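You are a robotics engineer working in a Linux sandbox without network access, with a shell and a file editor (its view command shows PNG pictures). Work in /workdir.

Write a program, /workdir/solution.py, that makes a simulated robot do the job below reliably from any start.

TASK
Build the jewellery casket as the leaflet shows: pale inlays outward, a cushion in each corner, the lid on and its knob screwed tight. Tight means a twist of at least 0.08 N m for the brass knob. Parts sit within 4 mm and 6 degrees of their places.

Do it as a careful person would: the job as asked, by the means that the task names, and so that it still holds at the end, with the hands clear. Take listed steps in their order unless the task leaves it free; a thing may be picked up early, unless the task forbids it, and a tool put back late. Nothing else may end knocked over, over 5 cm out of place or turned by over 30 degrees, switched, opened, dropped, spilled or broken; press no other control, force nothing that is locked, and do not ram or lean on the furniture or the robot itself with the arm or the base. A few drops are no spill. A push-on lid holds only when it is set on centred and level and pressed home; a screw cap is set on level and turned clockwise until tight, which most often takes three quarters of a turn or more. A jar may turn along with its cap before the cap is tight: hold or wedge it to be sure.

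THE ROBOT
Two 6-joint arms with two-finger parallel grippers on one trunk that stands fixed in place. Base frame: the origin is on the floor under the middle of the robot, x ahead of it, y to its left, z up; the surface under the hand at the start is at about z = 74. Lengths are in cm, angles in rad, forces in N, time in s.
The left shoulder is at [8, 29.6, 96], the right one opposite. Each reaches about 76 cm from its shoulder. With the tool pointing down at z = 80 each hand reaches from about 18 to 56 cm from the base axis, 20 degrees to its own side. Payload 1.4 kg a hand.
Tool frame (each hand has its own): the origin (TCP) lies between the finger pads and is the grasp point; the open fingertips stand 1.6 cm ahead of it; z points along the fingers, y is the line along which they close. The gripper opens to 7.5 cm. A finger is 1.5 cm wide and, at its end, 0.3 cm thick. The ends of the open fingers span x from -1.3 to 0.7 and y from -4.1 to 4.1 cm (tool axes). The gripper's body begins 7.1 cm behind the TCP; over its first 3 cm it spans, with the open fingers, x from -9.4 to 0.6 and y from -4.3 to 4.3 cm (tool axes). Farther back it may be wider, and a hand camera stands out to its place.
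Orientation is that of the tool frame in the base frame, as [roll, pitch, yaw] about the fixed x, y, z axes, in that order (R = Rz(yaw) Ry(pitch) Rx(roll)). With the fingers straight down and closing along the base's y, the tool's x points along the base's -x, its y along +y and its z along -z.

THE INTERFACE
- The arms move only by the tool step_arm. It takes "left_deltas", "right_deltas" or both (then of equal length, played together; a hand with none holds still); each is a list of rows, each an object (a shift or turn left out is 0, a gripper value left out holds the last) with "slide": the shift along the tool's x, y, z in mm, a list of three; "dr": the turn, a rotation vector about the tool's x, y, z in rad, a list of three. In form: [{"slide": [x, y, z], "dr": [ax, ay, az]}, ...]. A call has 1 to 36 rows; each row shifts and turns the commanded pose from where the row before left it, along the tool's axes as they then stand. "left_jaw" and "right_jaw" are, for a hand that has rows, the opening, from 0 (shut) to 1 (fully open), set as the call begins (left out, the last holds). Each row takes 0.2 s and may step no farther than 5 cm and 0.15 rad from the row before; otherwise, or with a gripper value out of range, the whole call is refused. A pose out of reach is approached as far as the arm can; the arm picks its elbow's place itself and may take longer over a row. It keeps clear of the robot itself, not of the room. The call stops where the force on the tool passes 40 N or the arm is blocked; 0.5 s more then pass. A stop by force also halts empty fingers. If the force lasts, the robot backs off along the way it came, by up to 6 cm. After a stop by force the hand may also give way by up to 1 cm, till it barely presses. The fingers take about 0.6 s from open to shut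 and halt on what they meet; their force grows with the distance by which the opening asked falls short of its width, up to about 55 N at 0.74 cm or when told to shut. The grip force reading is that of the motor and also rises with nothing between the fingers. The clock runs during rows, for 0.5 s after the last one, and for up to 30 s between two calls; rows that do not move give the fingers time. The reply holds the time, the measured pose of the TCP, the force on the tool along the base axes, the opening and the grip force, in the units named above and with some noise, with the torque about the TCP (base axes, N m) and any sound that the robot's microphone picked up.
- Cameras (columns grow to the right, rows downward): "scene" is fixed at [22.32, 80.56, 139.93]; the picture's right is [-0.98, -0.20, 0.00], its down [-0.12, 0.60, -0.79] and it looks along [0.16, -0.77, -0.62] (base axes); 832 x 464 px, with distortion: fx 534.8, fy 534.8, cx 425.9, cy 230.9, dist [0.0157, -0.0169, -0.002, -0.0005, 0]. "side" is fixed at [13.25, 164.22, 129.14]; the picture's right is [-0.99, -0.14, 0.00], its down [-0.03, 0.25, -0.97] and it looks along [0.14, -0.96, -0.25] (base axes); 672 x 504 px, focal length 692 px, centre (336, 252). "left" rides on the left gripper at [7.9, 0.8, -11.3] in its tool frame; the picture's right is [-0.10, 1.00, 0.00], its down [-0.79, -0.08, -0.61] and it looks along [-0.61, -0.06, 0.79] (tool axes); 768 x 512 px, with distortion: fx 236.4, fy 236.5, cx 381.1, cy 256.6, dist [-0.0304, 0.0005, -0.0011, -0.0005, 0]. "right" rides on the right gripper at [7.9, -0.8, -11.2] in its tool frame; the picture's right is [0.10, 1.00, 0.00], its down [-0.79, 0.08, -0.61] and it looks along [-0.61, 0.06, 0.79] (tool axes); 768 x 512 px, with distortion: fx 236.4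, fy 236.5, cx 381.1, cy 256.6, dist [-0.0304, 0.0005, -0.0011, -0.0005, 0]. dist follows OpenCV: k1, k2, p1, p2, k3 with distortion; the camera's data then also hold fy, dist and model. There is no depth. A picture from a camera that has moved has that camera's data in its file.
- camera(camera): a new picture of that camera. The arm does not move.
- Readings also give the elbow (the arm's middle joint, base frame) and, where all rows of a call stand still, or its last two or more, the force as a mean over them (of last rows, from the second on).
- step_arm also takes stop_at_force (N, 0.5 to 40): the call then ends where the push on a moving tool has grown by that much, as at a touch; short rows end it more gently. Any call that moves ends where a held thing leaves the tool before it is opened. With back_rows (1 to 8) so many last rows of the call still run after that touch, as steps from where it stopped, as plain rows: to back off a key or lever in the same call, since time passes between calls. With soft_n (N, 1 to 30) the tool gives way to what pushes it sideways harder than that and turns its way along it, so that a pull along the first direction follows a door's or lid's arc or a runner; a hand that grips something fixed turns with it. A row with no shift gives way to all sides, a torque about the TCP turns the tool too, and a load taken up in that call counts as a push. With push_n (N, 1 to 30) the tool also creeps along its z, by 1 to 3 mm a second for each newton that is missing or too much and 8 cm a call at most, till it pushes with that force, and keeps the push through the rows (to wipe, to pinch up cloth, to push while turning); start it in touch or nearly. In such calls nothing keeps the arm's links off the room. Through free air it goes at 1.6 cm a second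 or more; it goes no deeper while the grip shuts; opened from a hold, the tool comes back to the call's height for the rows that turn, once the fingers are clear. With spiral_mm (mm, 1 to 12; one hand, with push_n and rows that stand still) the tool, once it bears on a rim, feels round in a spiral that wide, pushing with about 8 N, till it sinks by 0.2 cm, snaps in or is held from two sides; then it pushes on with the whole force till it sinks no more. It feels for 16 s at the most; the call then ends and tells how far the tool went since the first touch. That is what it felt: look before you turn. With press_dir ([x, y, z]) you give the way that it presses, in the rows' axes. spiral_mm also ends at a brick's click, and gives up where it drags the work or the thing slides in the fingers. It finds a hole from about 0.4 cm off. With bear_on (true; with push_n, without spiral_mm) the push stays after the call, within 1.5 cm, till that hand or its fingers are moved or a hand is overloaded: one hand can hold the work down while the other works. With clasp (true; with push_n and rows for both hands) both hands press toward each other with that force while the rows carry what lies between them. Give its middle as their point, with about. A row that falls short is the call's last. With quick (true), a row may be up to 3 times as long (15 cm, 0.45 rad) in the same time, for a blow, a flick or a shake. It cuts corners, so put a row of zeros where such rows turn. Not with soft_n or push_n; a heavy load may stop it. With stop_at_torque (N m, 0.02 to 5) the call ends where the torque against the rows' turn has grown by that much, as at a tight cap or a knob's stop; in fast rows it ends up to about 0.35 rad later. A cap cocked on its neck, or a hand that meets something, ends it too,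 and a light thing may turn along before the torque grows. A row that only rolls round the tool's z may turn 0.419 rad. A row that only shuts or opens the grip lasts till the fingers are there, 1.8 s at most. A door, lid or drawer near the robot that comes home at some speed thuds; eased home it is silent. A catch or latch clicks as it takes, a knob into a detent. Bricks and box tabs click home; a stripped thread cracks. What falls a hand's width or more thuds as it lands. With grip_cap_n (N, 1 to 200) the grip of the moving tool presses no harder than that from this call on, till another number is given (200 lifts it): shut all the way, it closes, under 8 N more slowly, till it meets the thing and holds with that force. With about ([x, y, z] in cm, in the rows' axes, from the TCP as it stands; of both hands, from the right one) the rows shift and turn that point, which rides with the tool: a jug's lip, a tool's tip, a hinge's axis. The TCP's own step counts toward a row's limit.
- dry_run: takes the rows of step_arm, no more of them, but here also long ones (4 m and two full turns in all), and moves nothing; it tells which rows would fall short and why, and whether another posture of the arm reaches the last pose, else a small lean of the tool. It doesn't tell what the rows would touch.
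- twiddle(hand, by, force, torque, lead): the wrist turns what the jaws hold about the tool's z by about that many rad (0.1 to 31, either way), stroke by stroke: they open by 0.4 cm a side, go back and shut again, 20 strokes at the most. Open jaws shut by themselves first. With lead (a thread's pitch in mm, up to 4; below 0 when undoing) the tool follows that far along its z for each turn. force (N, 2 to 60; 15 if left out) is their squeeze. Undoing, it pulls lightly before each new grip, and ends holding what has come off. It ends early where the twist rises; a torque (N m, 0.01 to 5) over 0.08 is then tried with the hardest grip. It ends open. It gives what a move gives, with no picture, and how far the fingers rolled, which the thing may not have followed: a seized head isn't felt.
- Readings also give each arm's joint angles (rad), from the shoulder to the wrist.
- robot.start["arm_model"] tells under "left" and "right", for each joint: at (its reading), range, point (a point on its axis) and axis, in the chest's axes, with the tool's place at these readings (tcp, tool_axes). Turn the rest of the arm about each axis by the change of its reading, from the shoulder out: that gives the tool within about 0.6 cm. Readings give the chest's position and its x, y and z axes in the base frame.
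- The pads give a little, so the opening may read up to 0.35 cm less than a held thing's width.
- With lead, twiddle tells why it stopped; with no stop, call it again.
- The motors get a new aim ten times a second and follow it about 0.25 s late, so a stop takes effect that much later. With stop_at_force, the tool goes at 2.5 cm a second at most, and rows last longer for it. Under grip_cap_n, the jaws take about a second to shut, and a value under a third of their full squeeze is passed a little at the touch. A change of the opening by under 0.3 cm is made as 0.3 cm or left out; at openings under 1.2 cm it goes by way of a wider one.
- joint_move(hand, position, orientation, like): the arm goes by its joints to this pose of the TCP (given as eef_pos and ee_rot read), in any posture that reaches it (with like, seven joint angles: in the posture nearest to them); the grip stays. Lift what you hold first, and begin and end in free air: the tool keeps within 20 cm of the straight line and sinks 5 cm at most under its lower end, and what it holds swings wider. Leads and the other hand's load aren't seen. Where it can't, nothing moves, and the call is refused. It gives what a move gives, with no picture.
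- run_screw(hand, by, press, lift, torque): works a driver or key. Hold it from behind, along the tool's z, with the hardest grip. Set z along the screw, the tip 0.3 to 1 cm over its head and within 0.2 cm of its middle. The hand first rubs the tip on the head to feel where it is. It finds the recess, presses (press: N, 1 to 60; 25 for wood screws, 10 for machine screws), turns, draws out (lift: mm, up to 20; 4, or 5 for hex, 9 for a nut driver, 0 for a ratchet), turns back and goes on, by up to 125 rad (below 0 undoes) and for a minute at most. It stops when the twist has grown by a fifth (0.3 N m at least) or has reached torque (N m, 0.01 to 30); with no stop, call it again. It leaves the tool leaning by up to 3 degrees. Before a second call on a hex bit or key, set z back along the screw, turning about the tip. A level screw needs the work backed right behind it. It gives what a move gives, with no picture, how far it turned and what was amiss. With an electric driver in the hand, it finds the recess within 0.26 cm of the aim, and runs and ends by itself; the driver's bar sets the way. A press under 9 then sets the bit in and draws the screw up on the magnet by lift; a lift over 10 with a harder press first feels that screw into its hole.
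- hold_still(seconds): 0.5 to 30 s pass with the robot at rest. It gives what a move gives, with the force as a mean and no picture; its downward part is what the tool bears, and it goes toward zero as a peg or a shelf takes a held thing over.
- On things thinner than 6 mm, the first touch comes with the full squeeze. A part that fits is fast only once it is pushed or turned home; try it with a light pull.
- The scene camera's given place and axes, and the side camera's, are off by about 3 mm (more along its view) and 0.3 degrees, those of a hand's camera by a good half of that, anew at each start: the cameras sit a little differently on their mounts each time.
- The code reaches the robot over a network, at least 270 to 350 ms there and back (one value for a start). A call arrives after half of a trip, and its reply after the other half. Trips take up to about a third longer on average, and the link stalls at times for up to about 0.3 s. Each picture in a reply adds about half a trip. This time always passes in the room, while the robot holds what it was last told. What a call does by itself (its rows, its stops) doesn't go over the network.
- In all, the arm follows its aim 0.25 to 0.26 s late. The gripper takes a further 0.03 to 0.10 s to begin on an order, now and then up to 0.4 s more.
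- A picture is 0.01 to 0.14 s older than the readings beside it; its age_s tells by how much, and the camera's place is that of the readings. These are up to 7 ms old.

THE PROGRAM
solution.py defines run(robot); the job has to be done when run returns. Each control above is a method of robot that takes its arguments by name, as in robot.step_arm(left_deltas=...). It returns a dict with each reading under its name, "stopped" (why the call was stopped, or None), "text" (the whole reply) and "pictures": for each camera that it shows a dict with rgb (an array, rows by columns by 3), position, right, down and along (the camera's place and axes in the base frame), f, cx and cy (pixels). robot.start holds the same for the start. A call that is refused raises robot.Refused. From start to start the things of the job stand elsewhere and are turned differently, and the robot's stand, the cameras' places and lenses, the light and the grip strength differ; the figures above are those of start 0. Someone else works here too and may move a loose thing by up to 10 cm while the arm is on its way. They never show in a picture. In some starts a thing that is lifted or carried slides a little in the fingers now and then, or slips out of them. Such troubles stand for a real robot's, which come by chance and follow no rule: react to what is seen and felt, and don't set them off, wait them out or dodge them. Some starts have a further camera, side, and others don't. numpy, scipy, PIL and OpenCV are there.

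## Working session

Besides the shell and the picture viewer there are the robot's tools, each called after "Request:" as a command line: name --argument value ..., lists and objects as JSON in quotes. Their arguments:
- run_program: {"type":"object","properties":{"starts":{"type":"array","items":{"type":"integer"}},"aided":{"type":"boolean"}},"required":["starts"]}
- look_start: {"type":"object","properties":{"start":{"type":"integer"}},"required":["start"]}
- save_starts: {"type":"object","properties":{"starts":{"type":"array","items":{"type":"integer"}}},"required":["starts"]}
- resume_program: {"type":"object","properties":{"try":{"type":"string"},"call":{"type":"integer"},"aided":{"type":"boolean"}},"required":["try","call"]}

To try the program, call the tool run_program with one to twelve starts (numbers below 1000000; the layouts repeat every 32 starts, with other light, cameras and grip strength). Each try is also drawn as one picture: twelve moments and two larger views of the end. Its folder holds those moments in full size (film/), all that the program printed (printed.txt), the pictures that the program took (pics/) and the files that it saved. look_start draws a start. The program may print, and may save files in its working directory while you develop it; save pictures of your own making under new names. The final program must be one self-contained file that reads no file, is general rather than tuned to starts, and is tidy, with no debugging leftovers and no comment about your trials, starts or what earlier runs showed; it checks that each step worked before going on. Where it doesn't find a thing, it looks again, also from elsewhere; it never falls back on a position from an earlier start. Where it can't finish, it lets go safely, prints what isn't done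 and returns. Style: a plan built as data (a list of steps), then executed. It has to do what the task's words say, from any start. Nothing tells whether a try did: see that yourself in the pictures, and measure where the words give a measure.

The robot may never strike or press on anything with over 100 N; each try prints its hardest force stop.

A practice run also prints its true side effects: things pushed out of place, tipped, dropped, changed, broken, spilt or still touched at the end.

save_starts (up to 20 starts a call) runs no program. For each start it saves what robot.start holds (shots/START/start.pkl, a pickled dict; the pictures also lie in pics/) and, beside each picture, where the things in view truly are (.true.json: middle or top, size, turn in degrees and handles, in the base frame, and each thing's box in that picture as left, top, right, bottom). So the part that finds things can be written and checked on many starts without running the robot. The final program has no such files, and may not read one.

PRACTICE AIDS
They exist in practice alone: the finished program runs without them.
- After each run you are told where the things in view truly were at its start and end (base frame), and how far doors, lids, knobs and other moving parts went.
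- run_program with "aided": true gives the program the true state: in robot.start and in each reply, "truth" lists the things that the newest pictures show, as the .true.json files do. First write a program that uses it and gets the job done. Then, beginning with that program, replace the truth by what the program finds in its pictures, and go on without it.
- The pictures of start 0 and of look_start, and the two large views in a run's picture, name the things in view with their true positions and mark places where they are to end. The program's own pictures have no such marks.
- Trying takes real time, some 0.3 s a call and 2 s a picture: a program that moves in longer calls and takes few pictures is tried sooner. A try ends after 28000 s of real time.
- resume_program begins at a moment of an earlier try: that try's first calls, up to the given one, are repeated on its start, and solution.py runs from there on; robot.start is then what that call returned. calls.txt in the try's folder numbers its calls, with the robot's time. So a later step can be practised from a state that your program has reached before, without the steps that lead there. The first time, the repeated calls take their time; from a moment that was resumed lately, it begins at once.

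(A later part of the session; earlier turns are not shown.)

```bash
cd /workdir; cat src/job.py; cat src/plan.py
```

```text
from work import *

# ---------------------------------------------------------------- the job

# What is done, to which part, and to how many of it: the leaflet's steps in their order, with the mat slid
# within easy reach once the posts stand, and slid back at the end.
PLAN = [('secure', 'post', 4), ('clear', 'mat', 1), ('draw', 'mat', 1), ('fit', 'post', 4),
        ('fit', 'long panel', 2), ('fit', 'short panel', 2), ('fit', 'long divider', 1), ('fit', 'cross divider', 2),
        ('fit', 'cushion', 4), ('fit', 'lid', 1), ('fit', 'knob', 1), ('tighten', 'knob', 1),
        ('fit', 'lid with knob', 1), ('push_back', 'mat', 1)]
# The actions that only make the others easier: the job goes on if one of them fails.
AIDS = ('secure', 'clear', 'draw')
# Where each hand looks over its side of the bench from: x, y from the base, z, yaw and pitch.
LOOKOUTS = np.array([(-14, 22, 98, 0, 0), (-9, 24, 93, -75, 0), (-14, 4, 94, 15, 10), (-6, 2, 92, -60, 5)])
# How they are varied from one survey to the next.
ELSEWHERE = np.array([(0, 0, 0, 0, 0), (5, 8, -1, 20, 10), (-4, -3, 2, -20, -5)])
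# How much trouble one step may take before it is given up.
PATIENCE = 8


class Job:
    def __init__(self, robot):
        self.robot, self.world, self.hands, self.busy = robot, None, [], []
        self.surveys, self.troubled = 0, None

    def begin(self):
        """Finds the bench and everything on it."""
        for _ in range(3):
            S = find_bench(View(self.robot.camera(camera='scene')['pictures']['scene']))
            if S is not None:
                break
        else:
            raise Trouble('the mat is not found')
        self.world = World(S)
        self.hands = [Hand(self.robot, side, self.world) for side in ('left', 'right')]
        self.busy = list(self.hands)
        views = self.survey()
        self.world.bodies.append(find_leaflet(S, views, self.world.bodies))
        self.search(views)

    def use(self, hand):
        """Gets every other hand out of the way."""
        for other in self.busy:
            if other is not hand:
                other.travel(frame((27, other.sense * 47, 100), downward(other.sense * 0.3)), 88)
        self.busy = [hand] if hand else []

    def survey(self):
        """Pictures of the whole bench, from the fixed camera and from both hands."""
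        world = self.world
        self.use(None)
        views = [self.hands[0].overview()]
        for hand in self.hands[::-1]:
            self.use(hand)
            for x, y, z, yaw, pitch in LOOKOUTS + ELSEWHERE[self.surveys % len(ELSEWHERE)]:
                place = (np.clip(world.S[0, 3] + x, 30, 44), world.S[1, 3] + hand.sense * y, z)
                with suppress(Unreachable):
                    hand.travel(hand.raised(frame(place, downward(hand.sense * yaw * DEG, pitch * DEG))), 88)
                    views.append(hand.look())
        self.surveys += 1
        return [view for view in views if view.sure]

    def search(self, views):
        """Looks in the views for the strewn parts whose places are not known."""
        world = self.world
        for name, count in STREWN.items():
            missing = count - sum(b.name == name for b in world.bodies)
            if missing:
                world.bodies += find_loose(world.S, views, world.bodies, name, KINDS[name].shape, missing)

    def miss(self, name):
        """Forgets what was known of the loose parts of that name, and searches the bench anew."""
        for body in self.world.loose(name):
            body.barred = []
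            if name in STREWN:
                self.world.bodies.remove(body)
        self.search(self.survey())
        raise Missing(f'no {name} is found that a hand can bring to its place')

    def make(self, move):
        """Carries a move out."""
        note('move', move.hand.side, move.body.middle(), move.target[:3, 3], move.final, move.body.skew / DEG, 'tool', Rotation.from_matrix((move.target @ move.pinch)[:3, :3] @ DOWN).as_euler('xyz') / DEG)  # dev
        self.use(move.hand)
        try:
            pick(move.hand, move.body, move.pinch)
            place(move)
        except Unreachable:
            move.body.barred.append((move.hand, move.grasp))
            raise

    def fit(self, name, count):
        """Brings one part of that name into its seat, or nearer to it; true once so many are seated."""
        if len(self.world.fitted(name)) >= count:
            return True
        checkpoint(self, name)  # dev
        self.make(choose(self.hands, self.world.loose(name)) or self.miss(name))

    def secure(self, name, count):
        """Seats one part that would topple on the sliding mat; true once no more can be seated as the mat lies."""
        world = self.world
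        if len(world.fitted(name) + world.loose(name)) < count:
            self.search(self.survey())
        checkpoint(self, name)  # dev
        move = choose(self.hands, world.loose(name))
        return not move or self.make(move)

    def clear(self, *_):
        """Takes one part out of the way that the mat will slide; true once that way is clear."""
        world = self.world
        if working_shift(world).any() and len(world.parts()) < len(RACKED) + 1 + sum(STREWN.values()):
            self.search(self.survey())
        bodies = in_the_way(world, working_shift(world))
        if not bodies:
            return True
        checkpoint(self, bodies[0].name)  # dev
        self.make(next(filter(None, (shelve(self.hands, body) for body in bodies)), None) or self.miss(bodies[0].name))

    def slide(self, shift):
        """Slides the mat, and searches anew for things that lay against it or may have toppled."""
        world = self.world
        checkpoint(self, 'mat')  # dev
        hand, T = best_haul(self.hands, shift)
        self.use(hand)
        before = world.S
        unsteady = world.loose('post') + [b for b in world.loose('cushion') if not world.rides(b) and b.T[2, 2] < 0.99]
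        try:
            haul(hand, T, shift)
        finally:
            self.use(None)
            track_bench(hand, (T + world.S - before)[:3, 3])
        world.bodies = [b for b in world.bodies if b not in unsteady]
        if unsteady:
            self.search(self.survey())

    def draw(self, *_):
        """Draws the mat within easy reach of both hands; true once it is there, or if its way is not clear."""
        shift = working_shift(self.world)
        return not shift.any() or in_the_way(self.world, shift) or self.slide(shift)

    def push_back(self, *_):
        """Pushes the mat back, all but a little way that keeps it off the leaflet; true once it is there."""
        way = apply(self.world.table.T, MAT_MIDDLE) - apply(self.world.S, MAT_MIDDLE)
        return np.linalg.norm(way) < 3.3 or self.slide(way - 1.5 * X)

    def tighten(self, name, count):
        """Screws the knob tight, from when on it is one part with the lid."""
        if not self.fit(name, count):
            return False
        checkpoint(self, 'tighten')  # dev
        (lid,), (knob,) = self.world.fitted('lid'), self.world.fitted(name)
        hand, *stroke = best_stroke(self.hands, knob)
        self.use(hand)
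        try:
            screw(hand, knob, *stroke)
        finally:
            hand.set_jaw(3.8)
        hand.rise()
        self.world.bodies.remove(knob)
        lid.name = 'lid with knob'
        check_lid(hand, lid)
        return True

    def recover(self):
        """Gets the hands clear and empty, if there has been a trouble."""
        for hand in self.busy if self.troubled else ():
            hand.rise()
            if hand.held:
                put_down(hand)
        self.troubled = None

    def carry_out(self, action, name, count):
        """Works at a step of the plan till it is done, starting afresh after each trouble."""
        patience = PATIENCE / (1 + (action in AIDS))
        while patience > 0:
            try:
                self.recover()
                if getattr(self, action)(name, count):
                    return
                patience -= 0.2
            except Trouble as trouble:
                note('TROUBLE', trouble)  # dev
                self.troubled, patience = trouble, patience - trouble.weight
        if action not in AIDS:
            raise self.troubled or Trouble(f'the {name} takes too many moves')

    def withdraw(self):
        """Sets down whatever is still held, leaves the mat where it was, and takes the hands away from the work."""
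        for action in self.recover, lambda: self.world and self.carry_out(*PLAN[-1]), lambda: self.use(None):
            with suppress(Trouble, self.robot.Refused):
                action()


def run(robot):
    robot = Spy(robot)  # dev
    job, steps = Job(robot), list(PLAN)
    try:
        if restore(job, robot): Job.begin = lambda self: None  # dev
        job.begin()
        while steps:
            job.carry_out(*steps[0])
            steps.pop(0)
        note('DONE')  # dev
    except (Trouble, robot.Refused) as trouble:
        note('GIVEUP', trouble)  # dev
        job.troubled = trouble
        print(f'Stopped, since {trouble}. Not done:', ', '.join(f'{action} {name}' for action, name, _ in steps))
    except Exception:  # dev
        import traceback; note('CRASH', traceback.format_exc().replace('\n', ' | ')[-700:])  # dev
    finally:
        job.withdraw()
        robot.save()  # dev
from dataclasses import dataclass, replace
from scipy.optimize import linear_sum_assignment
from hand import *

# ---------------------------------------------------------------- the kinds of parts


@dataclass
class Kind:
    """How one kind of part is held and where it goes."""
    shape: Shape
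    seats: list       # its places in the bench frame
    turns: int        # in how many ways, turned about z, it sits alike
    pinches: list     # tool poses in its own frame
    width: float      # between the fingers
    opening: float    # of the fingers as they come and go
    gates: list       # height above the seat at which it enters, the parts that take it there, and where
    force: float = 200
    thin: bool = False

    def fits(self, gap):
        """Whether fingers that stand so far apart can be holding it."""
        return max(0.8 * self.width - 0.25, 0.15) < gap < self.width + 0.6


def pinches(places, yaws, pitches, pad=(0, 0, 1.0)):
    """Tool poses that bring a point of the pads to those places, leant about the closing line."""
    return [frame(place, downward(yaw * DEG, pitch * DEG)) @ frame(-np.array(pad))
            for place in places for yaw in yaws for pitch in pitches]


def both_ways(*angles):
    return [sense * angle for sense in (-1, 1) for angle in angles]


def board(shape, seats, turns, offsets, depth, host, *more_gates):
    """A panel or divider: pinched by its faces near the top and let down into grooves at both ends."""
    thick, long, tall = shape.bounds[1]
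    return Kind(shape, [frame((x, y, FLOOR_Z), rz(yaw * DEG)) for x, y, yaw in seats], turns,
                pinches([(0, y, tall - depth) for y in offsets], (-90, 90), range(-30, 41, 10)), 2 * thick,
                2 * thick + 1.6, [(PANEL_TALL, host, [(0, -long), (0, long)]), *more_gates], thin=True)


PAD = frame(1.0 * Z)
SQUARE, ROUND = range(0, 360, 90), range(0, 360, 30)
KINDS = {
    'post': Kind(POST, [frame((a * HOLE_X, b * HOLE_Y, FLOOR_Z - TENON_TALL), rz(k * np.pi / 2))
                        for k, (a, b) in enumerate(CORNERS)], 1,
                 pinches([(POST_TALL - 2.2) * Z], SQUARE, range(-30, 41, 5))
                 + pinches([(POST_TALL - 1.6) * Z], SQUARE, both_ways(45, 50, *range(55, 136, 10)), (0, 0, 1.45))
                 + pinches([2.5 * Z], SQUARE, both_ways(*range(100, 131, 5)), (0, 0, 1.45)),
                 2 * POST_HALF, 3.3, [(TENON_TALL, None, [])]),
    'long panel': board(LONG_PANEL, [(HOLE_X, 0, 180), (-HOLE_X, 0, 0)], 1, (-4, 0, 4), 1.3, 'post'),
    'short panel': board(SHORT_PANEL, [(0, -HOLE_Y, 90), (0, HOLE_Y, -90)], 1, (-2, 0, 2), 1.3, 'post'),
    'long divider': board(LONG_DIVIDER, [(0, 0, 0)], 2, (-4.4, 0, 4.4), 0.9, 'short panel'),
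    'cross divider': board(CROSS_DIVIDER, [(0, -SLOT_Y, 90), (0, SLOT_Y, 90)], 2, (-2.6, -1.5, 1.5, 2.6), 0.8,
                           'long panel', (DIVIDER_TALL, 'long divider', [(0, 0)])),
    'cushion': Kind(CUSHION, [frame((a * 2.65, b * 5.17, FLOOR_Z)) for a, b in CORNERS], 4,
                    pinches([(CUSHION_TALL - 0.6) * Z], SQUARE, range(-30, 41, 10), (0, 0, 1.35)),
                    4.3, 6.2, [(2.9, None, [])], force=8),
    'lid': Kind(LID, [frame((RIM_Z - LID_PLUG) * Z)], 2,
                [H for pitch in range(0, 41, 5) for H in
                 pinches([(LID_TOP + 0.1 + 0.004 * pitch) * Z], ROUND, [pitch], (min(0.025 * pitch, 0.5), 0, 1.6))],
                0.44, 2.0, [(LID_PLUG, 'post', [(a * HOLE_X, b * HOLE_Y) for a, b in CORNERS])]),
    'knob': Kind(KNOB, [frame((RIM_Z - LID_PLUG + LID_TOP) * Z)], 12,
                 pinches([1.85 * Z], ROUND, range(0, 41, 10), (0, 0, 1.1)),
                 2.4, 3.8, [(STUD_TOP - LID_TOP, 'lid', [(0, 0)])], force=20),
}
KINDS['lid with knob'] = replace(KINDS['lid'], pinches=[frame(LID_TOP * Z) @ H for H in KINDS['knob'].pinches],
                                 width=2.4, opening=3.8, force=25)

# ---------------------------------------------------------------- choosing hand, pinch and place

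# Where the casket's base is best worked on, and the point of the bench frame that the mat's weight bears on.
WORK_PLACE, MAT_MIDDLE = (46, 4), (-3, 1, 0)


@dataclass
class Move:
    """A hand takes a body by a pinch to a target: a seat if final, else a spot to take it anew from."""
    hand: Hand
    body: Body
    grasp: int
    target: np.ndarray
    final: bool

    @property
    def pinch(self):
        return KINDS[self.body.name].pinches[self.grasp]


def strain(hand, T):
    """How near to its limits the arm is with the tool at T; infinite beyond them."""
    q = hand.joints_for(T, np.zeros(6), 2)
    spare = np.minimum(q - hand.chain.limits[:, 0], hand.chain.limits[:, 1] - q)
    spare[2] = q[2] - 0.33
    if spare.min() < 0.07:
        return np.inf
    return ((0.12 / spare) ** 2).sum() + max(0, 2.5 - body_distance(hand.chain.forward(q))) ** 2 / 2


def leant(hand, T, pivot, angle):
    """A board at T, leant toward the arm about the line along it through a point of its own."""
    away = np.sign(T[:2, 0] @ (T[:2, 3] - hand.chain.base[:2]))
    return T @ frame(pivot, ry(-away * angle)) @ frame(-pivot)


def stance(hand, kind, T, pinch, heights, pivot):
    """The least lean at which the hand has the part so high above T, and the strain at it."""
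    for lean in np.arange(0, 29 if kind.thin else 1, 2) * DEG:
        tool = leant(hand, T, pivot, lean) @ pinch
        if hand.chain.inverse(tool)[2] > -0.4:
            total = strain(hand, shifted(tool, max(heights) * Z))
            if total < (2.2 if kind.thin else 12):
                return lean, total + strain(hand, shifted(tool, min(heights) * Z))
    return 0, np.inf


def skewed(T, pinch, angle):
    """The pose into which closing fingers turn a part at T if they come turned by that angle about the vertical."""
    pad = (T @ pinch @ PAD)[:3, 3]
    return frame(pad, rz(angle)) @ frame(-pad) @ T


def ratings(hands, body, T, final=False, skew=0):
    """For each hand and pinch, how awkward it is to hold the body at T."""
    world, kind = hands[0].world, KINDS[body.name]
    others, own, wide = world.cloud(T[:3, 3], [body]), apply(T, body.shape.P), kind.opening + 2 * abs(skew)
    heights = (kind.gates[0][0] * (body.name == 'cushion'), kind.gates[0][0] + 0.8) if final else (0, 1.5)
    costs = np.full((len(hands), len(kind.pinches)), np.inf)
    for j, pinch in enumerate(kind.pinches):
        if (T @ pinch)[2, 2] > -0.45:
            continue
        pose = skewed(T, pinch, skew)
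        tool = shifted(pose @ pinch, (heights[0] + 0.7 * (heights[0] > 0)) * Z)
        for i, hand in enumerate(hands):
            lean, cost = stance(hand, kind, pose, pinch, heights, np.zeros(3) if final else pinch[:3, 3])
            if final and body.name == 'knob':
                cost += strain(hand, T @ frame(R=rz(-45 * DEG)) @ pinch)
            costs[i, j] = cost + lean / DEG * (0.8 if final else 0.3)
        if np.isfinite(costs[:, j]).any():
            room, above = world.room(tool, kind.width, wide - 0.7 * final, others)
            room = min(room, world.room(tool, wide, wide, own)[0] + 0.2 * (body.name != 'cushion'))
            aside = np.abs((pinch @ PAD)[1, 3]) * kind.thin
            looking_away = ramp(tool[:2, 0] @ (world.S[:2, 3] - tool[:2, 3]), 0, 20)
            costs[:, j] += (6 * (1 + tool[2, 2]) + 0.15 * aside + 1.5 * looking_away + (0.5 / room) ** 2
                            if room > 0.15 and above > 0.1 else np.inf)
    return costs


def picking_costs(hands, body):
    """The ratings for taking a part as it lies; a strewn one is taken askew if it cannot well be taken squarely."""
    best = None
    for skew in np.array((0, -12, 12, -24, 24, -36, 36) if body.name in STREWN else (0,)) * DEG:
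        costs = ratings(hands, body, body.T, skew=skew) + 8 * abs(skew)
        for hand, j in body.barred:
            costs[hands.index(hand), j] = np.inf
        if best is None or costs.min() < best.min():
            best, body.skew = costs, skew
        if best.min() < 9:
            break
    return best


def free_spots(world, body, rests, count=3):
    """Poses on bare felt, apart from each other, where a part can be set down in one of the given ways."""
    cell, cloud = 0.5, apply(inv(world.S), world.cloud(world.S[:3, 3], [body], 60))
    xs, ys = np.arange(MAT_X[0], MAT_X[1], cell), np.arange(-MAT_Y, MAT_Y, cell)
    free = np.pad(np.ones((len(xs) - 2, len(ys) - 2), np.uint8), 1)
    for x, y, z in cloud[cloud[:, 2] > MAT_Z + 0.3]:
        cv2.circle(free, (round((y - ys[0]) / cell), round((x - xs[0]) / cell)), round(0.25 * (z - MAT_Z) / cell), 0, -1)
    for b in (b for b in world.bodies if b is not body and b.name in ('lid', 'bench')):
        half = (7.2, 9.6) if b.name == 'bench' else b.shape.bounds[1, :2]
        corners = apply(inv(world.S) @ b.T, np.c_[np.array(CORNERS) * half, np.zeros(4)])
        cv2.fillConvexPoly(free, np.round((corners[:, 1::-1] - (ys[0], xs[0])) / cell).astype(np.int32), 0)
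    clear = np.pad(cell * cv2.distanceTransform(free, cv2.DIST_L2, 5), 40)
    P, poses = apply(world.S, grid(xs, ys, (MAT_Z,))).reshape(len(xs), len(ys), 3), []
    for rest in rests:
        cells = np.unique(np.round(apply(rest, body.shape.P)[:, :2] / cell).astype(int) + 40, axis=0)
        room = np.min([clear[i:i + len(xs), j:j + len(ys)] for i, j in cells], 0)
        worth = np.where(room > 1.1, np.minimum(room, 3.5), -99) - 0.06 * np.hypot(P[..., 0] - 38, P[..., 1])
        for _ in range(count):
            if worth.max() > -50:
                spot = P[np.unravel_index(worth.argmax(), worth.shape)]
                poses.append(frame(spot, world.S[:3, :3]) @ rest)
                worth[np.linalg.norm(P - spot, axis=2) < 9] = -99
    return poses


def standing_spots(world, body):
    turn = 360 // min(KINDS[body.name].turns, 4)
    return free_spots(world, body, [frame(R=rz(yaw * DEG)) for yaw in range(0, turn, 45)])


def lying_spots(world, post):
    """Poses of a fallen post on bare felt with the same face up."""
    roll = max(SQUARE, key=lambda angle: (post.T[:3, :3] @ rz(-angle * DEG))[2] @ -X)
    return free_spots(world, post, [frame(POST_HALF * Z, rz(yaw * DEG) @ ry(np.pi / 2) @ rz(roll * DEG)) @ frame(-3.5 * Z)
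                                    for yaw in range(0, 360, 30)])


def detour(hands, body, picking, placing):
    """The first leg of the best way to a seat by way of one or two new holds, or None."""
    world, goals = hands[0].world, [(costs, 0) for costs in placing]
    for spots in (standing_spots, lying_spots)[:1 + (body.name == 'post' and not upright(body.T))]:
        poses = spots(world, body)
        stops = [ratings(hands, body, T) for T in poses]
        goals += [(costs, min((costs + goal).min() + rest for goal, rest in goals) + 3) for costs in stops]
        totals = np.array([picking + costs + rest for costs, rest in goals[len(goals) - len(poses):]])
        if np.isfinite(totals).any():
            k, i, j = np.unravel_index(totals.argmin(), totals.shape)
            return Move(hands[i], body, j, poses[k], False)
    return None


def free_seats(world, name):
    """The seats of that kind that are still empty, the farthest first."""
    seats = [world.S @ seat for seat in KINDS[name].seats]
    return sorted((T for T in seats if all(apart(T, b.seat)[0] > 1 for b in world.fitted(name))), key=lambda T: -T[0, 3])


def choose(hands, bodies):
    """The next move for one of these parts of a kind, or None if none can be brought nearer its seat."""
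    if not bodies:
        return None
    world, name = hands[0].world, bodies[0].name
    turns = [frame(R=rz(2 * np.pi * k / KINDS[name].turns)) for k in range(KINDS[name].turns)]
    seats = [[T @ turn for turn in turns] for T in free_seats(world, name)]
    picking = np.array([picking_costs(hands, body) for body in bodies])
    placing = np.array([[ratings(hands, bodies[0], T, True) for T in turned_ways] for turned_ways in seats])
    totals = placing[:, None] + picking[None, :, None]
    best = totals.min((2, 3, 4))
    stuck = np.isinf(picking).all((1, 2))
    pairs = zip(*linear_sum_assignment(np.minimum(best, 25) + 25 * stuck))
    for s, b in sorted(pairs, key=lambda pair: best[pair] < 25 or upright(bodies[pair[1]].T)):
        note('choose', name, s, b, best)  # dev
        if best[s, b] < 25:
            k, i, j = np.unravel_index(totals[s, b].argmin(), totals[s, b].shape)
            return Move(hands[i], bodies[b], j, seats[s][k], True)
        move = None if stuck[b] else detour(hands, bodies[b], picking[b], placing[s])
        if move:
            return move
    return None


def shelve(hands, body):
    """A move that stands the part on bare felt, or None."""
    return detour(hands, body, picking_costs(hands, body), [0])


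def working_shift(world):
    """How far the mat has still to be slid for all on it to be in easy reach."""
    x, y, _ = world.S[:3, 3]
    nearer = x - WORK_PLACE[0]
    if nearer < -4.5:
        return 2.8 * X
    return np.array([-nearer, np.clip(WORK_PLACE[1] - y, 0.4 * nearer, 1.2 * nearer), 0]) * (nearer > 2.5)


def in_the_way(world, shift):
    """The loose parts that the mat would shove or drag off the table as it slides by that much."""
    def swept(body):
        x, y, _ = apply(inv(world.S) @ body.T, body.shape.P).T
        return shift[0] < 0 and (x.min() < MAT_X[0] + 6 or y.max() > MAT_Y - 1) or shift[0] > 0 and x.max() > MAT_X[1]

    return [b for b in world.parts() if not world.rides(b) and swept(b)]


def best_haul(hands, shift):
    """The hand, and its pose on the holed strip, that slides the mat by that much most easily and most squarely."""
    world, options = hands[0].world, []
    cloud = world.cloud(apply(world.S, STRIP_X * X), [world.bench], 30)
    for pinch in pinches([(STRIP_X, y, STRIP_Z - 0.35) for y in np.arange(-7.5, 9.1, 1.5)], (-90, 90), (-20, -10, 0, 10, 20)):
        T = world.S @ pinch
        room, above = world.room(T, 2.8, 4.4, cloud)
        askew = np.cross(T[:3, 3] - apply(world.S, MAT_MIDDLE), unit(shift))[2]
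        if room > 0.25 and above > 0.1:
            options += [(sum(strain(hand, shifted(T, d)) for d in (0 * Z, 3 * Z, shift, shift + 3 * Z)) / 2
                         + (askew / 4) ** 2 + (0.6 / room) ** 2 + 12 * (1 + T[2, 2]), hand, T) for hand in hands]
    cost, hand, T = min(options, key=lambda option: option[0], default=(np.inf, None, None))
    note('haul', cost, hand and hand.side, hand and apply(inv(world.S), T[:3, 3]), hand and T[:3, 0], shift)  # dev
    if np.isinf(cost):
        raise Trouble('no hand can get hold of the mat')
    return hand, T
```

```bash
cd /workdir; cat src/hand.py; cat src/kit.py; cat src/room.py
```

```text
from room import *

# ---------------------------------------------------------------- a hand that sees where it is

CAMERA_PLACE = np.array([7.9, 0.78, -11.22])


class Trouble(Exception):
    """A step went wrong in a way that calls for a new look and another attempt."""
    weight = 1


class Missing(Trouble):
    """A part is not found, or not where a hand can take it."""
    weight = 2


class Replan(Trouble):
    """Nothing went wrong, but the step has to be planned anew."""
    weight = 0.25


class Unreachable(Replan):
    """A move was not begun, since the arm could not make it."""


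class Hand(Arm):
    """An arm with its camera and what it holds (held, at grip in the tool frame)."""

    def __init__(self, robot, side, world):
        super().__init__(robot, side)
        self.world, self.held, self.grip = world, None, None
        self.sense, picture = 1 if side == 'left' else -1, robot.start['pictures'][side]
        told = View(picture).told
        self.told_mount = frame(CAMERA_PLACE * (1, self.sense, 1), self.chain.forward(self.q)[:3, :3].T @ told[:3, :3])
        self.mount, self.open_pictures = self.told_mount, []
        self.misreadings, self.bite, self.stickiness = [], BITE.copy(), 0.004
        world.hands.append(self)
        self.catch_up(told)
        self.fit_mount(picture)

    def fit_mount(self, picture):
        """Finds how the camera truly sits from the open fingers, which stay sharp in the mean of the first pictures."""
        if self.gap > 7.4 and len(self.open_pictures) < 5:
            self.open_pictures.append(picture['rgb'])
            view = View({**picture, 'rgb': np.mean(self.open_pictures, 0)})
            view.T, root = self.told_mount, np.diag(np.repeat([1 / 0.15, 1 / 0.003], 3))
            share, _ = align_edges(view, [view], finger_edges, root, (7, 5, 3, 2), self.told_mount)
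            if share > 0.5:
                self.mount = view.T
            note('mount', self.side, share, twist(self.told_mount, view.T) * MM)  # dev

    def reaches(self, q, margin=0.04):
        limits = self.chain.limits
        return q[2] > 0.2 + 2 * margin and (q > limits[:, 0] + margin).all() and (q < limits[:, 1] - margin).all()

    def lowest(self, T):
        """Height of the lowest point of the hand and what it holds."""
        P = hand_corners(self.gap)
        if self.held:
            P = np.vstack([P, apply(self.grip, grid(*self.held.shape.bounds.T))])
        return apply(T, P)[:, 2].min()

    def raised(self, T, height=None):
        """T lifted till all is above that height or the ceiling, and leant as far as it takes to stay within reach."""
        height = self.world.ceiling() if height is None else height
        for _ in range(40):
            T = shifted(T, max(0, height - self.lowest(T)) * Z)
            q = self.joints_for(T)
            if q[2] > 0.33 and q[3] < self.chain.limits[3, 1] - 0.06:
                break
            T = twisted(T, np.r_[0, 0, 0, -0.02 * rz(q[0])[:, 1]])
        return T

    def commands(self, poses):
        """Joint commands that take the tool through true poses, leading every joint by its friction.

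        Also gives the joints at the end, and the way that each turned last.
        """
        q, slack, way, commands = self.q, self.slack, np.zeros(6), []
        last = ([self.tool] + poses)[-2]
        if (np.array(apart(last, poses[-1])) > (0.5, 0.03)).any():
            poses = poses[:-1] + [twisted(last, twist(last, poses[-1]) * f) for f in (0.7, 0.92, 1)]
        for T in poses:
            new = self.joints_for(T, np.clip(slack + (self.joints_for(T, slack) - q) / BACKLASH, -1, 1))
            if not self.reaches(new, 0.01):
                raise Unreachable(f'the {self.side} arm cannot reach that far')
            slack, way = np.clip(slack + (new - q) / BACKLASH, -1, 1), np.clip(way + (new - q) / 0.002, -1, 1)
            q = new
            commands.append(q + self.lead(q, way))
        slight = len(poses) < 12 and apart(self.tool, poses[-1])[0] < 3 and body_distance(poses[-1]) > 5
        if not slight and not self.permits(commands):
            raise Unreachable(f'the {self.side} arm would not be let there')
        return commands, q, way

    def follow(self, poses, free=True, **options):
        """Takes the tool through true poses; where it is free it must arrive, and is left at ease."""
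        commands, q, way = self.commands(poses)
        self.play(commands + free * [commands[-1], q + self.lead(q, 0.5 * way)], **options)
        note('follow', self.side, len(poses), 'q err', ((self.q - q) * 1e3).round(), q=q, got=self.q, way=way, F=self.force)  # dev
        if free and (np.array(apart(self.chain.forward(self.q), self.chain.forward(q))) > (1.8, 0.06)).any():
            self.astray = True
            raise Trouble(f'the {self.side} arm did not arrive')

    def play(self, commands, **options):
        stopped = self.send(commands, **options)
        if stopped:
            raise Trouble(f'the {self.side} arm was stopped: {stopped}')

    def go(self, goal, step=1.5, **options):
        """Moves the tool along a straight line."""
        self.follow(between(self.tool, goal, step), **options)

    def route(self, goal, height=None):
        """Poses up, across above everything on the table, and down to the goal."""
        here = self.tool
        A, B = self.raised(here, height), self.raised(goal, height)
        a, b = self.joints_for(A), self.joints_for(B)
        n = int(max(apart(A, B)[0] / 3, np.abs(b - a).max() / 0.11)) + 2
        across = [self.raised(self.calibration.tool(a + (b - a) * f, self.slack), height)
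                  for f in np.interp(np.arange(1, n), (0, 1, n - 1, n), (0, 0.4 / n, 1 - 0.4 / n, 1))]
        for k, T in enumerate(across):
            while body_distance(across[k]) < min(2.5, max(body_distance(A), body_distance(B))):
                across[k] = self.raised(shifted(across[k], 0.3 * X), height)
        up = between(here, A, 1.2) if A[2, 3] > here[2, 3] else []
        down = between(B, goal, 1.2) if B[2, 3] > goal[2, 3] + 0.1 else []
        return [self.raised(T, 0) for T in up + across + [B] + down]

    def travel(self, goal, height=None, **options):
        self.follow(self.route(goal, height), **options)

    def rise(self, height=None):
        """Lifts the hand straight up, clear of everything."""
        poses = [self.raised(T, 0) for T in between(self.tool, self.raised(self.tool, height), 0.8)]
        self.follow(poses, free=False)
        if self.astray:
            self.rebase()

    def catch_up(self, told):
        """Takes in a slip of the joints since the last reading, which the camera's told place shows."""
        T = told @ inv(self.told_mount)
        self.misreadings.append(T[:3, 3] - self.chain.forward(self.q)[:3, 3])
        usual = np.median(self.misreadings, 0)
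        if len(self.misreadings) > 3 and np.linalg.norm(self.misreadings[-1] - usual) > 0.09:
            note('slipped', self.side, 10 * (self.misreadings[-1] - usual))  # dev
            self.turn_to(self.chain.inverse(shifted(T, -usual)))

    def look(self, learn=True):
        """Takes a picture and finds from the bench in it where the tool truly is."""
        world, picture = self.world, self.robot.camera(camera=self.side)['pictures'][self.side]
        view = View(picture)
        self.catch_up(view.told)
        self.fit_mount(picture)
        guess = self.tool
        view.T = guess @ self.mount
        view.mask_out([apply(guess, P) for P in gripper_solids(self.gap)], 9)
        if self.held:
            self.held.T = guess @ self.grip
        firm = [b for b in world.bodies if b.firm]
        sights = len(self.calibration.sights)
        for rough in (False, True) if sights > 1 else (True,):
            view.T = guess @ self.mount
            if rough:
                aim_roughly(view, world.bodies)
            sigma = [1, 1, 1, 0.1, 0.1, 0.1] if rough or sights < 4 else [0.4, 0.4, 0.4, 0.02, 0.02, 0.02]
            share, count = align(view, [view], world.bodies, firm, sigma, (24, 12, 6, 3, 2) if rough else (10, 5, 3, 2))
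            view.sure = share > 0.5 and count > 60
            if view.sure:
                break
        if not view.sure:
            view.T = guess @ self.mount
        view.tool = view.T @ inv(self.mount)
        if self.held:
            self.held.T = view.tool @ self.grip
        if view.sure and learn:
            self.calibration.learn(self.q, self.slack, view.tool)
        note('look', self.side, round(share, 2), count, twist(guess, view.tool) * MM, view=view)  # dev
        return view

    def solids(self):
        """The corners of the convex pieces of the whole arm."""
        points, ball = self.chain.joints(self.q)[0], 4.2 * unit(grid(*[(-1, 0, 1)] * 3))
        links = [np.vstack([a + ball, b + ball]) for a, b in zip(points[1:4], points[2:5])]
        return links + [apply(self.tool, P) for P in gripper_solids(self.gap) + [grid(*bounds.T) for bounds in HOUSING[1:]]]

    def overview(self, aligned=True):
        """A picture from the fixed camera, with both arms masked."""
        world = self.world
        view = View(self.robot.camera(camera='scene')['pictures']['scene'])
        view.T = view.told if world.scene is None else world.scene
        view.mask_out([P for hand in world.hands for P in hand.solids()], 3)
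        if not aligned:
            note('scene', view=view)  # dev
            return view
        firm = [b for b in world.bodies if b.firm]
        for reaches in ((4, 2), (10, 6, 3, 2))[world.scene is None:]:
            share, _ = align(view, [view], world.bodies, firm, [1, 1, 1, 0.01, 0.01, 0.01], reaches)
            if share > 0.6:
                break
        world.scene = view.T
        note('scene', round(share, 2), view=view)  # dev
        return view

    def nudge(self, goal, rider=np.eye(4), within=0.03, length=0., landing=True):
        """Brings a frame that rides with the tool over the goal, by jolts of the joints that rub least.

        For a landing it aims so that the shoulder's swing will set the frame down on the goal.
        """
        weight = np.array([100, 100, 0, 10, 10, max(40, 100 * length)])
        log = []  # dev
        for k in range(16):
            J, miss = self.chain.jacobian(self.q, rider[:3, 3]), twist(self.tool @ rider, goal)
            if landing and miss[2] > -0.25:
                self.swing(0.65 + miss[2], rider)
                log.append('^')  # dev
                continue
            slope = landing * J[:2, 1] / J[2, 1]
            miss[:2], J[:2] = miss[:2] - slope * miss[2], J[:2] - slope[:, None] * J[2]
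            off = np.hypot(*miss[:2]) + 0.7 * max(length, 0.4) * abs(miss[5])
            log.append(round(off * 10, 1))  # dev
            if off < within * (1 + k / 12):
                break
            if off > 2.5:
                raise Trouble(f'the {self.side} hand does not come where it is sent')
            A = np.vstack([J[:, LIGHT] * weight[:, None], np.diag([1500, 100, 100, 100])])
            turn = np.linalg.lstsq(A, np.r_[miss * weight, np.zeros(4)], rcond=None)[0]
            way = np.sign(turn) * (np.abs(turn) * np.linalg.norm(A[:6], axis=0) > 40 * within)
            turn = np.abs(turn) + (1 - way * self.slack[LIGHT]) * PLAY[LIGHT]
            before, ease, jolt = self.q, self.command.copy(), np.zeros(6)
            ease[LIGHT] = (self.q + self.lead(self.q, 0))[LIGHT]
            jolt[LIGHT] = way * (self.bite + np.minimum(turn / JOLT_SHARE, turn + 0.016))
            self.play([ease + jolt, ease + jolt * np.minimum(1, np.bincount(LIGHT, 0.7 * turn) / (np.abs(jolt) + 1e-9))])
            short = (turn - way * (self.q - before)[LIGHT]) * np.abs(way) * (turn < 0.012)
            self.bite = (self.bite + np.clip(0.5 * short, -0.002, 0.002)).clip(BITE - 0.008, BITE + 0.012)
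            NOTES.append((STATE['calls'], ('jolt',), dict(side=self.side, q=before, way=way, turn=turn, jolt=jolt, got=self.q - before)))  # dev
        note('nudged', *log, 'hover', -10 * miss[2])  # dev

    def swing(self, rise, rider):
        """Swings the shoulder alone, so far as takes the rider up by that much; after a rise it is left at ease."""
        turn, before = rise / self.chain.jacobian(self.q, rider[:3, 3])[2, 1], self.q[1]
        commands = np.tile(self.command, (8, 1))
        commands[:, 1] = before + self.lead(self.q, np.sign(turn))[1] + np.minimum(np.arange(8) / 4, 1) * turn
        commands[:, 1] -= self.stickiness * (rise > 0)
        commands[-1, 1] = before + turn + self.lead(self.q, 0)[1]
        self.play(commands[:8 if rise > 0 else 6])
        if rise > 0:
            self.stickiness = np.clip(self.stickiness + 0.4 * (self.q[1] - before - turn), -0.004, 0.02)

    def relax(self):
        """Takes all push off the joints."""
        self.play([self.q + self.lead(self.q, 0)])

    def set_jaw(self, opening, force=200):
        """Opens or shuts the fingers and waits till they are there."""
        self.play([self.command] * (7 if force < 200 else 4), jaw=opening, grip_cap_n=force)
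        if self.gap > opening + 0.15 and self.squeeze < 0.6 * min(force, 40) or self.gap < opening - 0.3:
            self.play([self.command] * 6)
        note('jaw', opening, force, '->', self.gap, self.squeeze)  # dev

    def hold(self, body, grip):
        self.held, self.grip, self.load = body, grip, 0.006 * body.shape.volume * Z
        body.firm = False

    def let_go(self, opening):
        """Opens the fingers, with the arm at ease."""
        self.held.T = self.tool @ self.grip
        self.held, self.load = None, np.zeros(3)
        self.relax()
        self.set_jaw(opening)
from solid import *

# ---------------------------------------------------------------- the kit
# The bench frame has its origin on the floor under the middle of the casket's base.

TABLE_Z, MAT_Z, FLOOR_Z, RIM_Z = 74.0, 75.1, 76.7, 81.7
TABLE_EDGE, MAT_X, MAT_Y = -24.7, (-20.5, 11.5), 37.0
HOLE_X, HOLE_Y, SLOT_Y = 5.6, 8.0, 2.6
POST_HALF, POST_TALL, TENON_TALL = 0.89, 6.25, 1.25
PANEL_HALF, PANEL_TALL, DIVIDER_HALF, DIVIDER_TALL = 0.35, 5.0, 0.2, 3.4
STRIP_X, STRIP_Z, STRIP_HOLES = -15.5, 76.4, (-7.5, -2.0, 3.5, 9.0)
RACK_X, RACK_PITCH, RACK_Y, RACK_Z = 8.4, 4.3, 24.5, 76.08
LID_REST, LID_PLUG, LID_TOP, STUD_TOP = (3.7, -25.0, 76.5), 0.62, 1.28, 2.0
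CUSHION_HALF, CUSHION_TALL = 2.15, 2.8
CORNERS = ((1, 1), (-1, 1), (-1, -1), (1, -1))


def panel_shape(half_length, grooves):
    """Lies along y with its inlay facing -x and its origin in the middle of its lower edge."""
    voids = [box((0.06, 1), (y - 0.255, y + 0.255), 9) for y in grooves]
    return Shape(cut(box(PANEL_HALF, half_length, (0, PANEL_TALL), WALNUT), *voids)
                 + [box((-PANEL_HALF, -0.3), half_length - 1.58, (1.76, 3.27), MAPLE)])


def divider_shape(half_length, slots, slot_z):
    voids = [box(1, (y - 0.255, y + 0.255), slot_z) for y in slots]
    return Shape(cut(box(DIVIDER_HALF, half_length, (0, DIVIDER_TALL), MAPLE), *voids))


# A post has its origin at the tip of its tenon and its grooves in the faces toward -x and -y.
POST = Shape(cut(box(POST_HALF, POST_HALF, (TENON_TALL, POST_TALL), WALNUT),
                 box((-2, -0.5), 0.4, 9), box(0.4, (-2, -0.5), 9))
             + [box(0.43, 0.43, (0, TENON_TALL), WALNUT)], 0.3)
LONG_PANEL = panel_shape(7.44, (-SLOT_Y, SLOT_Y))
SHORT_PANEL = panel_shape(5.04, (0,))
LONG_DIVIDER = divider_shape(7.88, (-SLOT_Y, SLOT_Y), (1.67, 9))
CROSS_DIVIDER = divider_shape(5.48, (0,), (-9, 1.73))
RACKED = (LONG_PANEL, LONG_PANEL, SHORT_PANEL, SHORT_PANEL, LONG_DIVIDER, CROSS_DIVIDER, CROSS_DIVIDER)
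LID = Shape([box(4.6, 7.0, (0, LID_PLUG), WALNUT), box(6.76, 9.19, (LID_PLUG, LID_TOP), WALNUT),
             box(4.21, 6.6, (LID_TOP - 0.05, LID_TOP), MAPLE)])
CUSHION = Shape([box(*half, (0, CUSHION_TALL), VELVET) for half in ((2.1, 1.1), (1.1, 2.1), (1.75, 1.75))],
                skins=[turned([(2.05, 0), (2.17, 0.3), (2.17, 2.55), (2.0, 2.85)], 3.3)])
KNOB = Shape([box(*half, (1.3, 2.5), BRASS) for half in ((1.15, 0.55), (0.55, 1.15), (0.9, 0.9))]
             + [box(0.55, 0.55, (0, 1.3), BRASS)],
             skins=[turned([(1.22, 1.32), (1.22, 2.24), (0.85, 2.6), (0.36, 2.85)]), turned([(0.7, 0), (0.7, 1.32)])])
# The leaflet has its origin in the middle of its lower edge and leans back toward +x.
LEAFLET = Shape([box((0, 0.3), 21.2, (0, 30.5), PAPER)], 0.2)
LEAFLET_LEAN = 28 * DEG
# The shelf that the robot's arms stand on, in the base frame.
PLATFORM = Shape([box((-8, 16.5), 46, (80, 85.3), STEEL)], 0.4)


def bench_shape():
    """The mat, and what is fixed on it: base, cleats, holed strip and rack."""
    boxes = [box(MAT_X, MAT_Y, (TABLE_Z, 75.03), BEECH),
             box((MAT_X[0] + 0.74, MAT_X[1] - 0.74), MAT_Y - 0.73, (74.5, 75.15), FELT)]
    holes = [box((a * HOLE_X - 0.47, a * HOLE_X + 0.47), (b * HOLE_Y - 0.47, b * HOLE_Y + 0.47), 99)
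             for a, b in CORNERS]
    boxes += cut(box(7.19, 9.59, (MAT_Z, FLOOR_Z), WALNUT), *holes)
    boxes.append(box(5.0, 6.9, (FLOOR_Z - 0.1, FLOOR_Z), VELVET))
    for a in (-1, 1):
        boxes += [box((a * 7.27, a * 8.25), 4.99, (MAT_Z, 75.87), BEECH),
                  box(3.49, (a * 9.67, a * 10.65), (MAT_Z, 75.87), BEECH)]
    holes = [box((STRIP_X - 0.48, STRIP_X + 0.48), (y - 0.48, y + 0.48), 99) for y in STRIP_HOLES]
    boxes += cut(box((STRIP_X - 1.41, STRIP_X + 1.41), (-8.91, 10.41), (MAT_Z, STRIP_Z), BEECH), *holes)
    for k, shape in enumerate(RACKED):
        middle, half = np.array([RACK_X - k * RACK_PITCH, RACK_Y]), shape.bounds[1, :2]
        outer, inner = half + (0.54, 0.6), half + 0.05
        boxes += cut(box(*zip(middle - outer, middle + outer), (MAT_Z, RACK_Z), BEECH),
                     box(*zip(middle - inner, middle + inner), 99))
    return Shape(boxes)


BENCH = bench_shape()
# The table, in the frame in which the bench is first found.
TABLE_TOP = Shape([box((TABLE_EDGE, 150), 150, (70, TABLE_Z), TABLE)])
from find import *
from arm import *

# ---------------------------------------------------------------- room for the hand

# The gripper's plate, its body, the camera and the camera's bracket, in the tool frame.
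HOUSING = np.array([box((-9.4, 0.8), 5, (-10.1, -5.7))[:2], box((-8.4, 0.8), 4, (-20, -10))[:2],
                    box((5.7, 10.1), 3, (-13.5, -9.1))[:2], box((0, 8), 2, (-13, -10.5))[:2]])
# The points of the hand that the controller keeps away from the robot's own body.
GUARDED = np.array([(9.4, 0, -11.3), (7.9, 0, -15), (-8.6, 0, -11), *grid((-9.4, 0), (-5.2, 5.2), (-4.3,)),
                    *grid((0,), (-3.5, 3.5), (1.5,))])


def hand_corners(gap):
    """The outermost points of the hand, in the tool frame."""
    fingers = [grid(s[1:3], side * (gap / 2 + s[3:]), s[:1]) for s in FINGER for side in (-1, 1)]
    return np.vstack(fingers + [grid(*bounds.T) for bounds in HOUSING])


def outside(excess):
    """Signed distance from a box, given how far points lie beyond it along each axis."""
    return np.linalg.norm(np.maximum(excess, 0), axis=-1) + np.minimum(excess.max(-1), 0)


def hand_distance(P, shut, wide):
    """How far points in the tool frame are from the hand while its gap goes from shut to wide."""
    x, y, z = P[:, 0], np.abs(P[:, 1]), P[:, 2]
    least, most, inner, outer = (np.interp(-z, -FINGER[:, 0], column) for column in FINGER.T[1:])
    excess = np.stack([np.maximum(0.7 * (least - x), x - most), np.maximum(z - FINGER[0, 0], FINGER[-1, 0] - z),
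                       np.maximum(shut / 2 + inner - y, y - wide / 2 - outer)], 1)
    housing = np.maximum(HOUSING[:, :1] - P, P - HOUSING[:, 1:])
    return np.minimum(outside(excess), 0.6 * outside(housing).min(0))


def body_distance(T):
    """About how far a hand at T is from being held back by the platform or an arm's foot."""
    x, y, z = apply(T, GUARDED).T
    return min(outside(np.c_[x - 17.1, np.abs(y) - 46, z - 86.2]).min(),
               outside(np.c_[np.hypot(x - 6, np.abs(y) - 30) - 6.7, z - 103]).min())


class World:
    """What is known of the bench and of the things on it."""

    def __init__(self, S):
        self.S, self.bodies = S, [*kit_as_laid_out(S), Body('platform', PLATFORM, np.eye(4))]
        self.table, self.bench = self.bodies[:2]
        self.hands, self.scene = [], None

    def parts(self):
        return [b for b in self.bodies if b.name not in ('table', 'bench', 'platform', 'leaflet')]

    def rides(self, body):
        """Whether a part stands safely on the mat."""
        x, y, _ = apply(inv(self.S), body.middle())
        return apply(body.T, body.shape.P)[:, 2].min() > MAT_Z - 0.5 and MAT_X[0] + 0.9 < x < MAT_X[1] and abs(y) < MAT_Y - 0.3

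    def move_bench(self, S):
        """Takes note that the mat has come to lie at S, with all that rides on it."""
        for body in filter(self.rides, self.parts()):
            body.T, body.barred = S @ inv(self.S) @ body.T, []
            body.seat = None if body.seat is None else S @ inv(self.S) @ body.seat
        self.S = self.bench.T = S

    def loose(self, name):
        return [b for b in self.bodies if b.name == name and b.seat is None]

    def fitted(self, name):
        return [b for b in self.bodies if b.name == name and b.seat is not None]

    def ceiling(self):
        """A height at which a hand passes over all the parts that stand about."""
        parts = [b for b in self.parts() if all(b is not hand.held for hand in self.hands)]
        return 1.6 + max([RIM_Z] + [b.T[2, 3] + b.shape.bounds[1, 2] + 0.8 * (b.shape is LID) + 1.8 * (b.name == 'lid with knob')
                                    for b in parts if b.T[2, 2] > 0.5])

    def cloud(self, about, without=(), within=17):
        """Points on whatever stands near a place."""
        P = np.vstack([apply(b.T, b.shape.P) for b in self.bodies if b not in without])
        return P[(np.linalg.norm(P[:, :2] - about[:2], axis=1) < within) & (P[:, 2] > TABLE_Z + 0.5)]

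    def room(self, T, shut, wide, cloud):
        """The least distance of the hand from things as it comes straight down to T, and from the ground."""
        corners = apply(T, hand_corners(wide))
        cloud = cloud[cloud[:, 2] > corners[:, 2].min() - 1.2]
        P = np.vstack([apply(inv(T), cloud[cloud[:, 2] - lift > corners[:, 2].min() - 1.2] - lift * Z)
                       for lift in (0, 1.2, 2.4, 3.6, 5)])
        return hand_distance(P, shut, wide).min(initial=1.2), (corners[:, 2] - ground(self.S, corners)).min()
```

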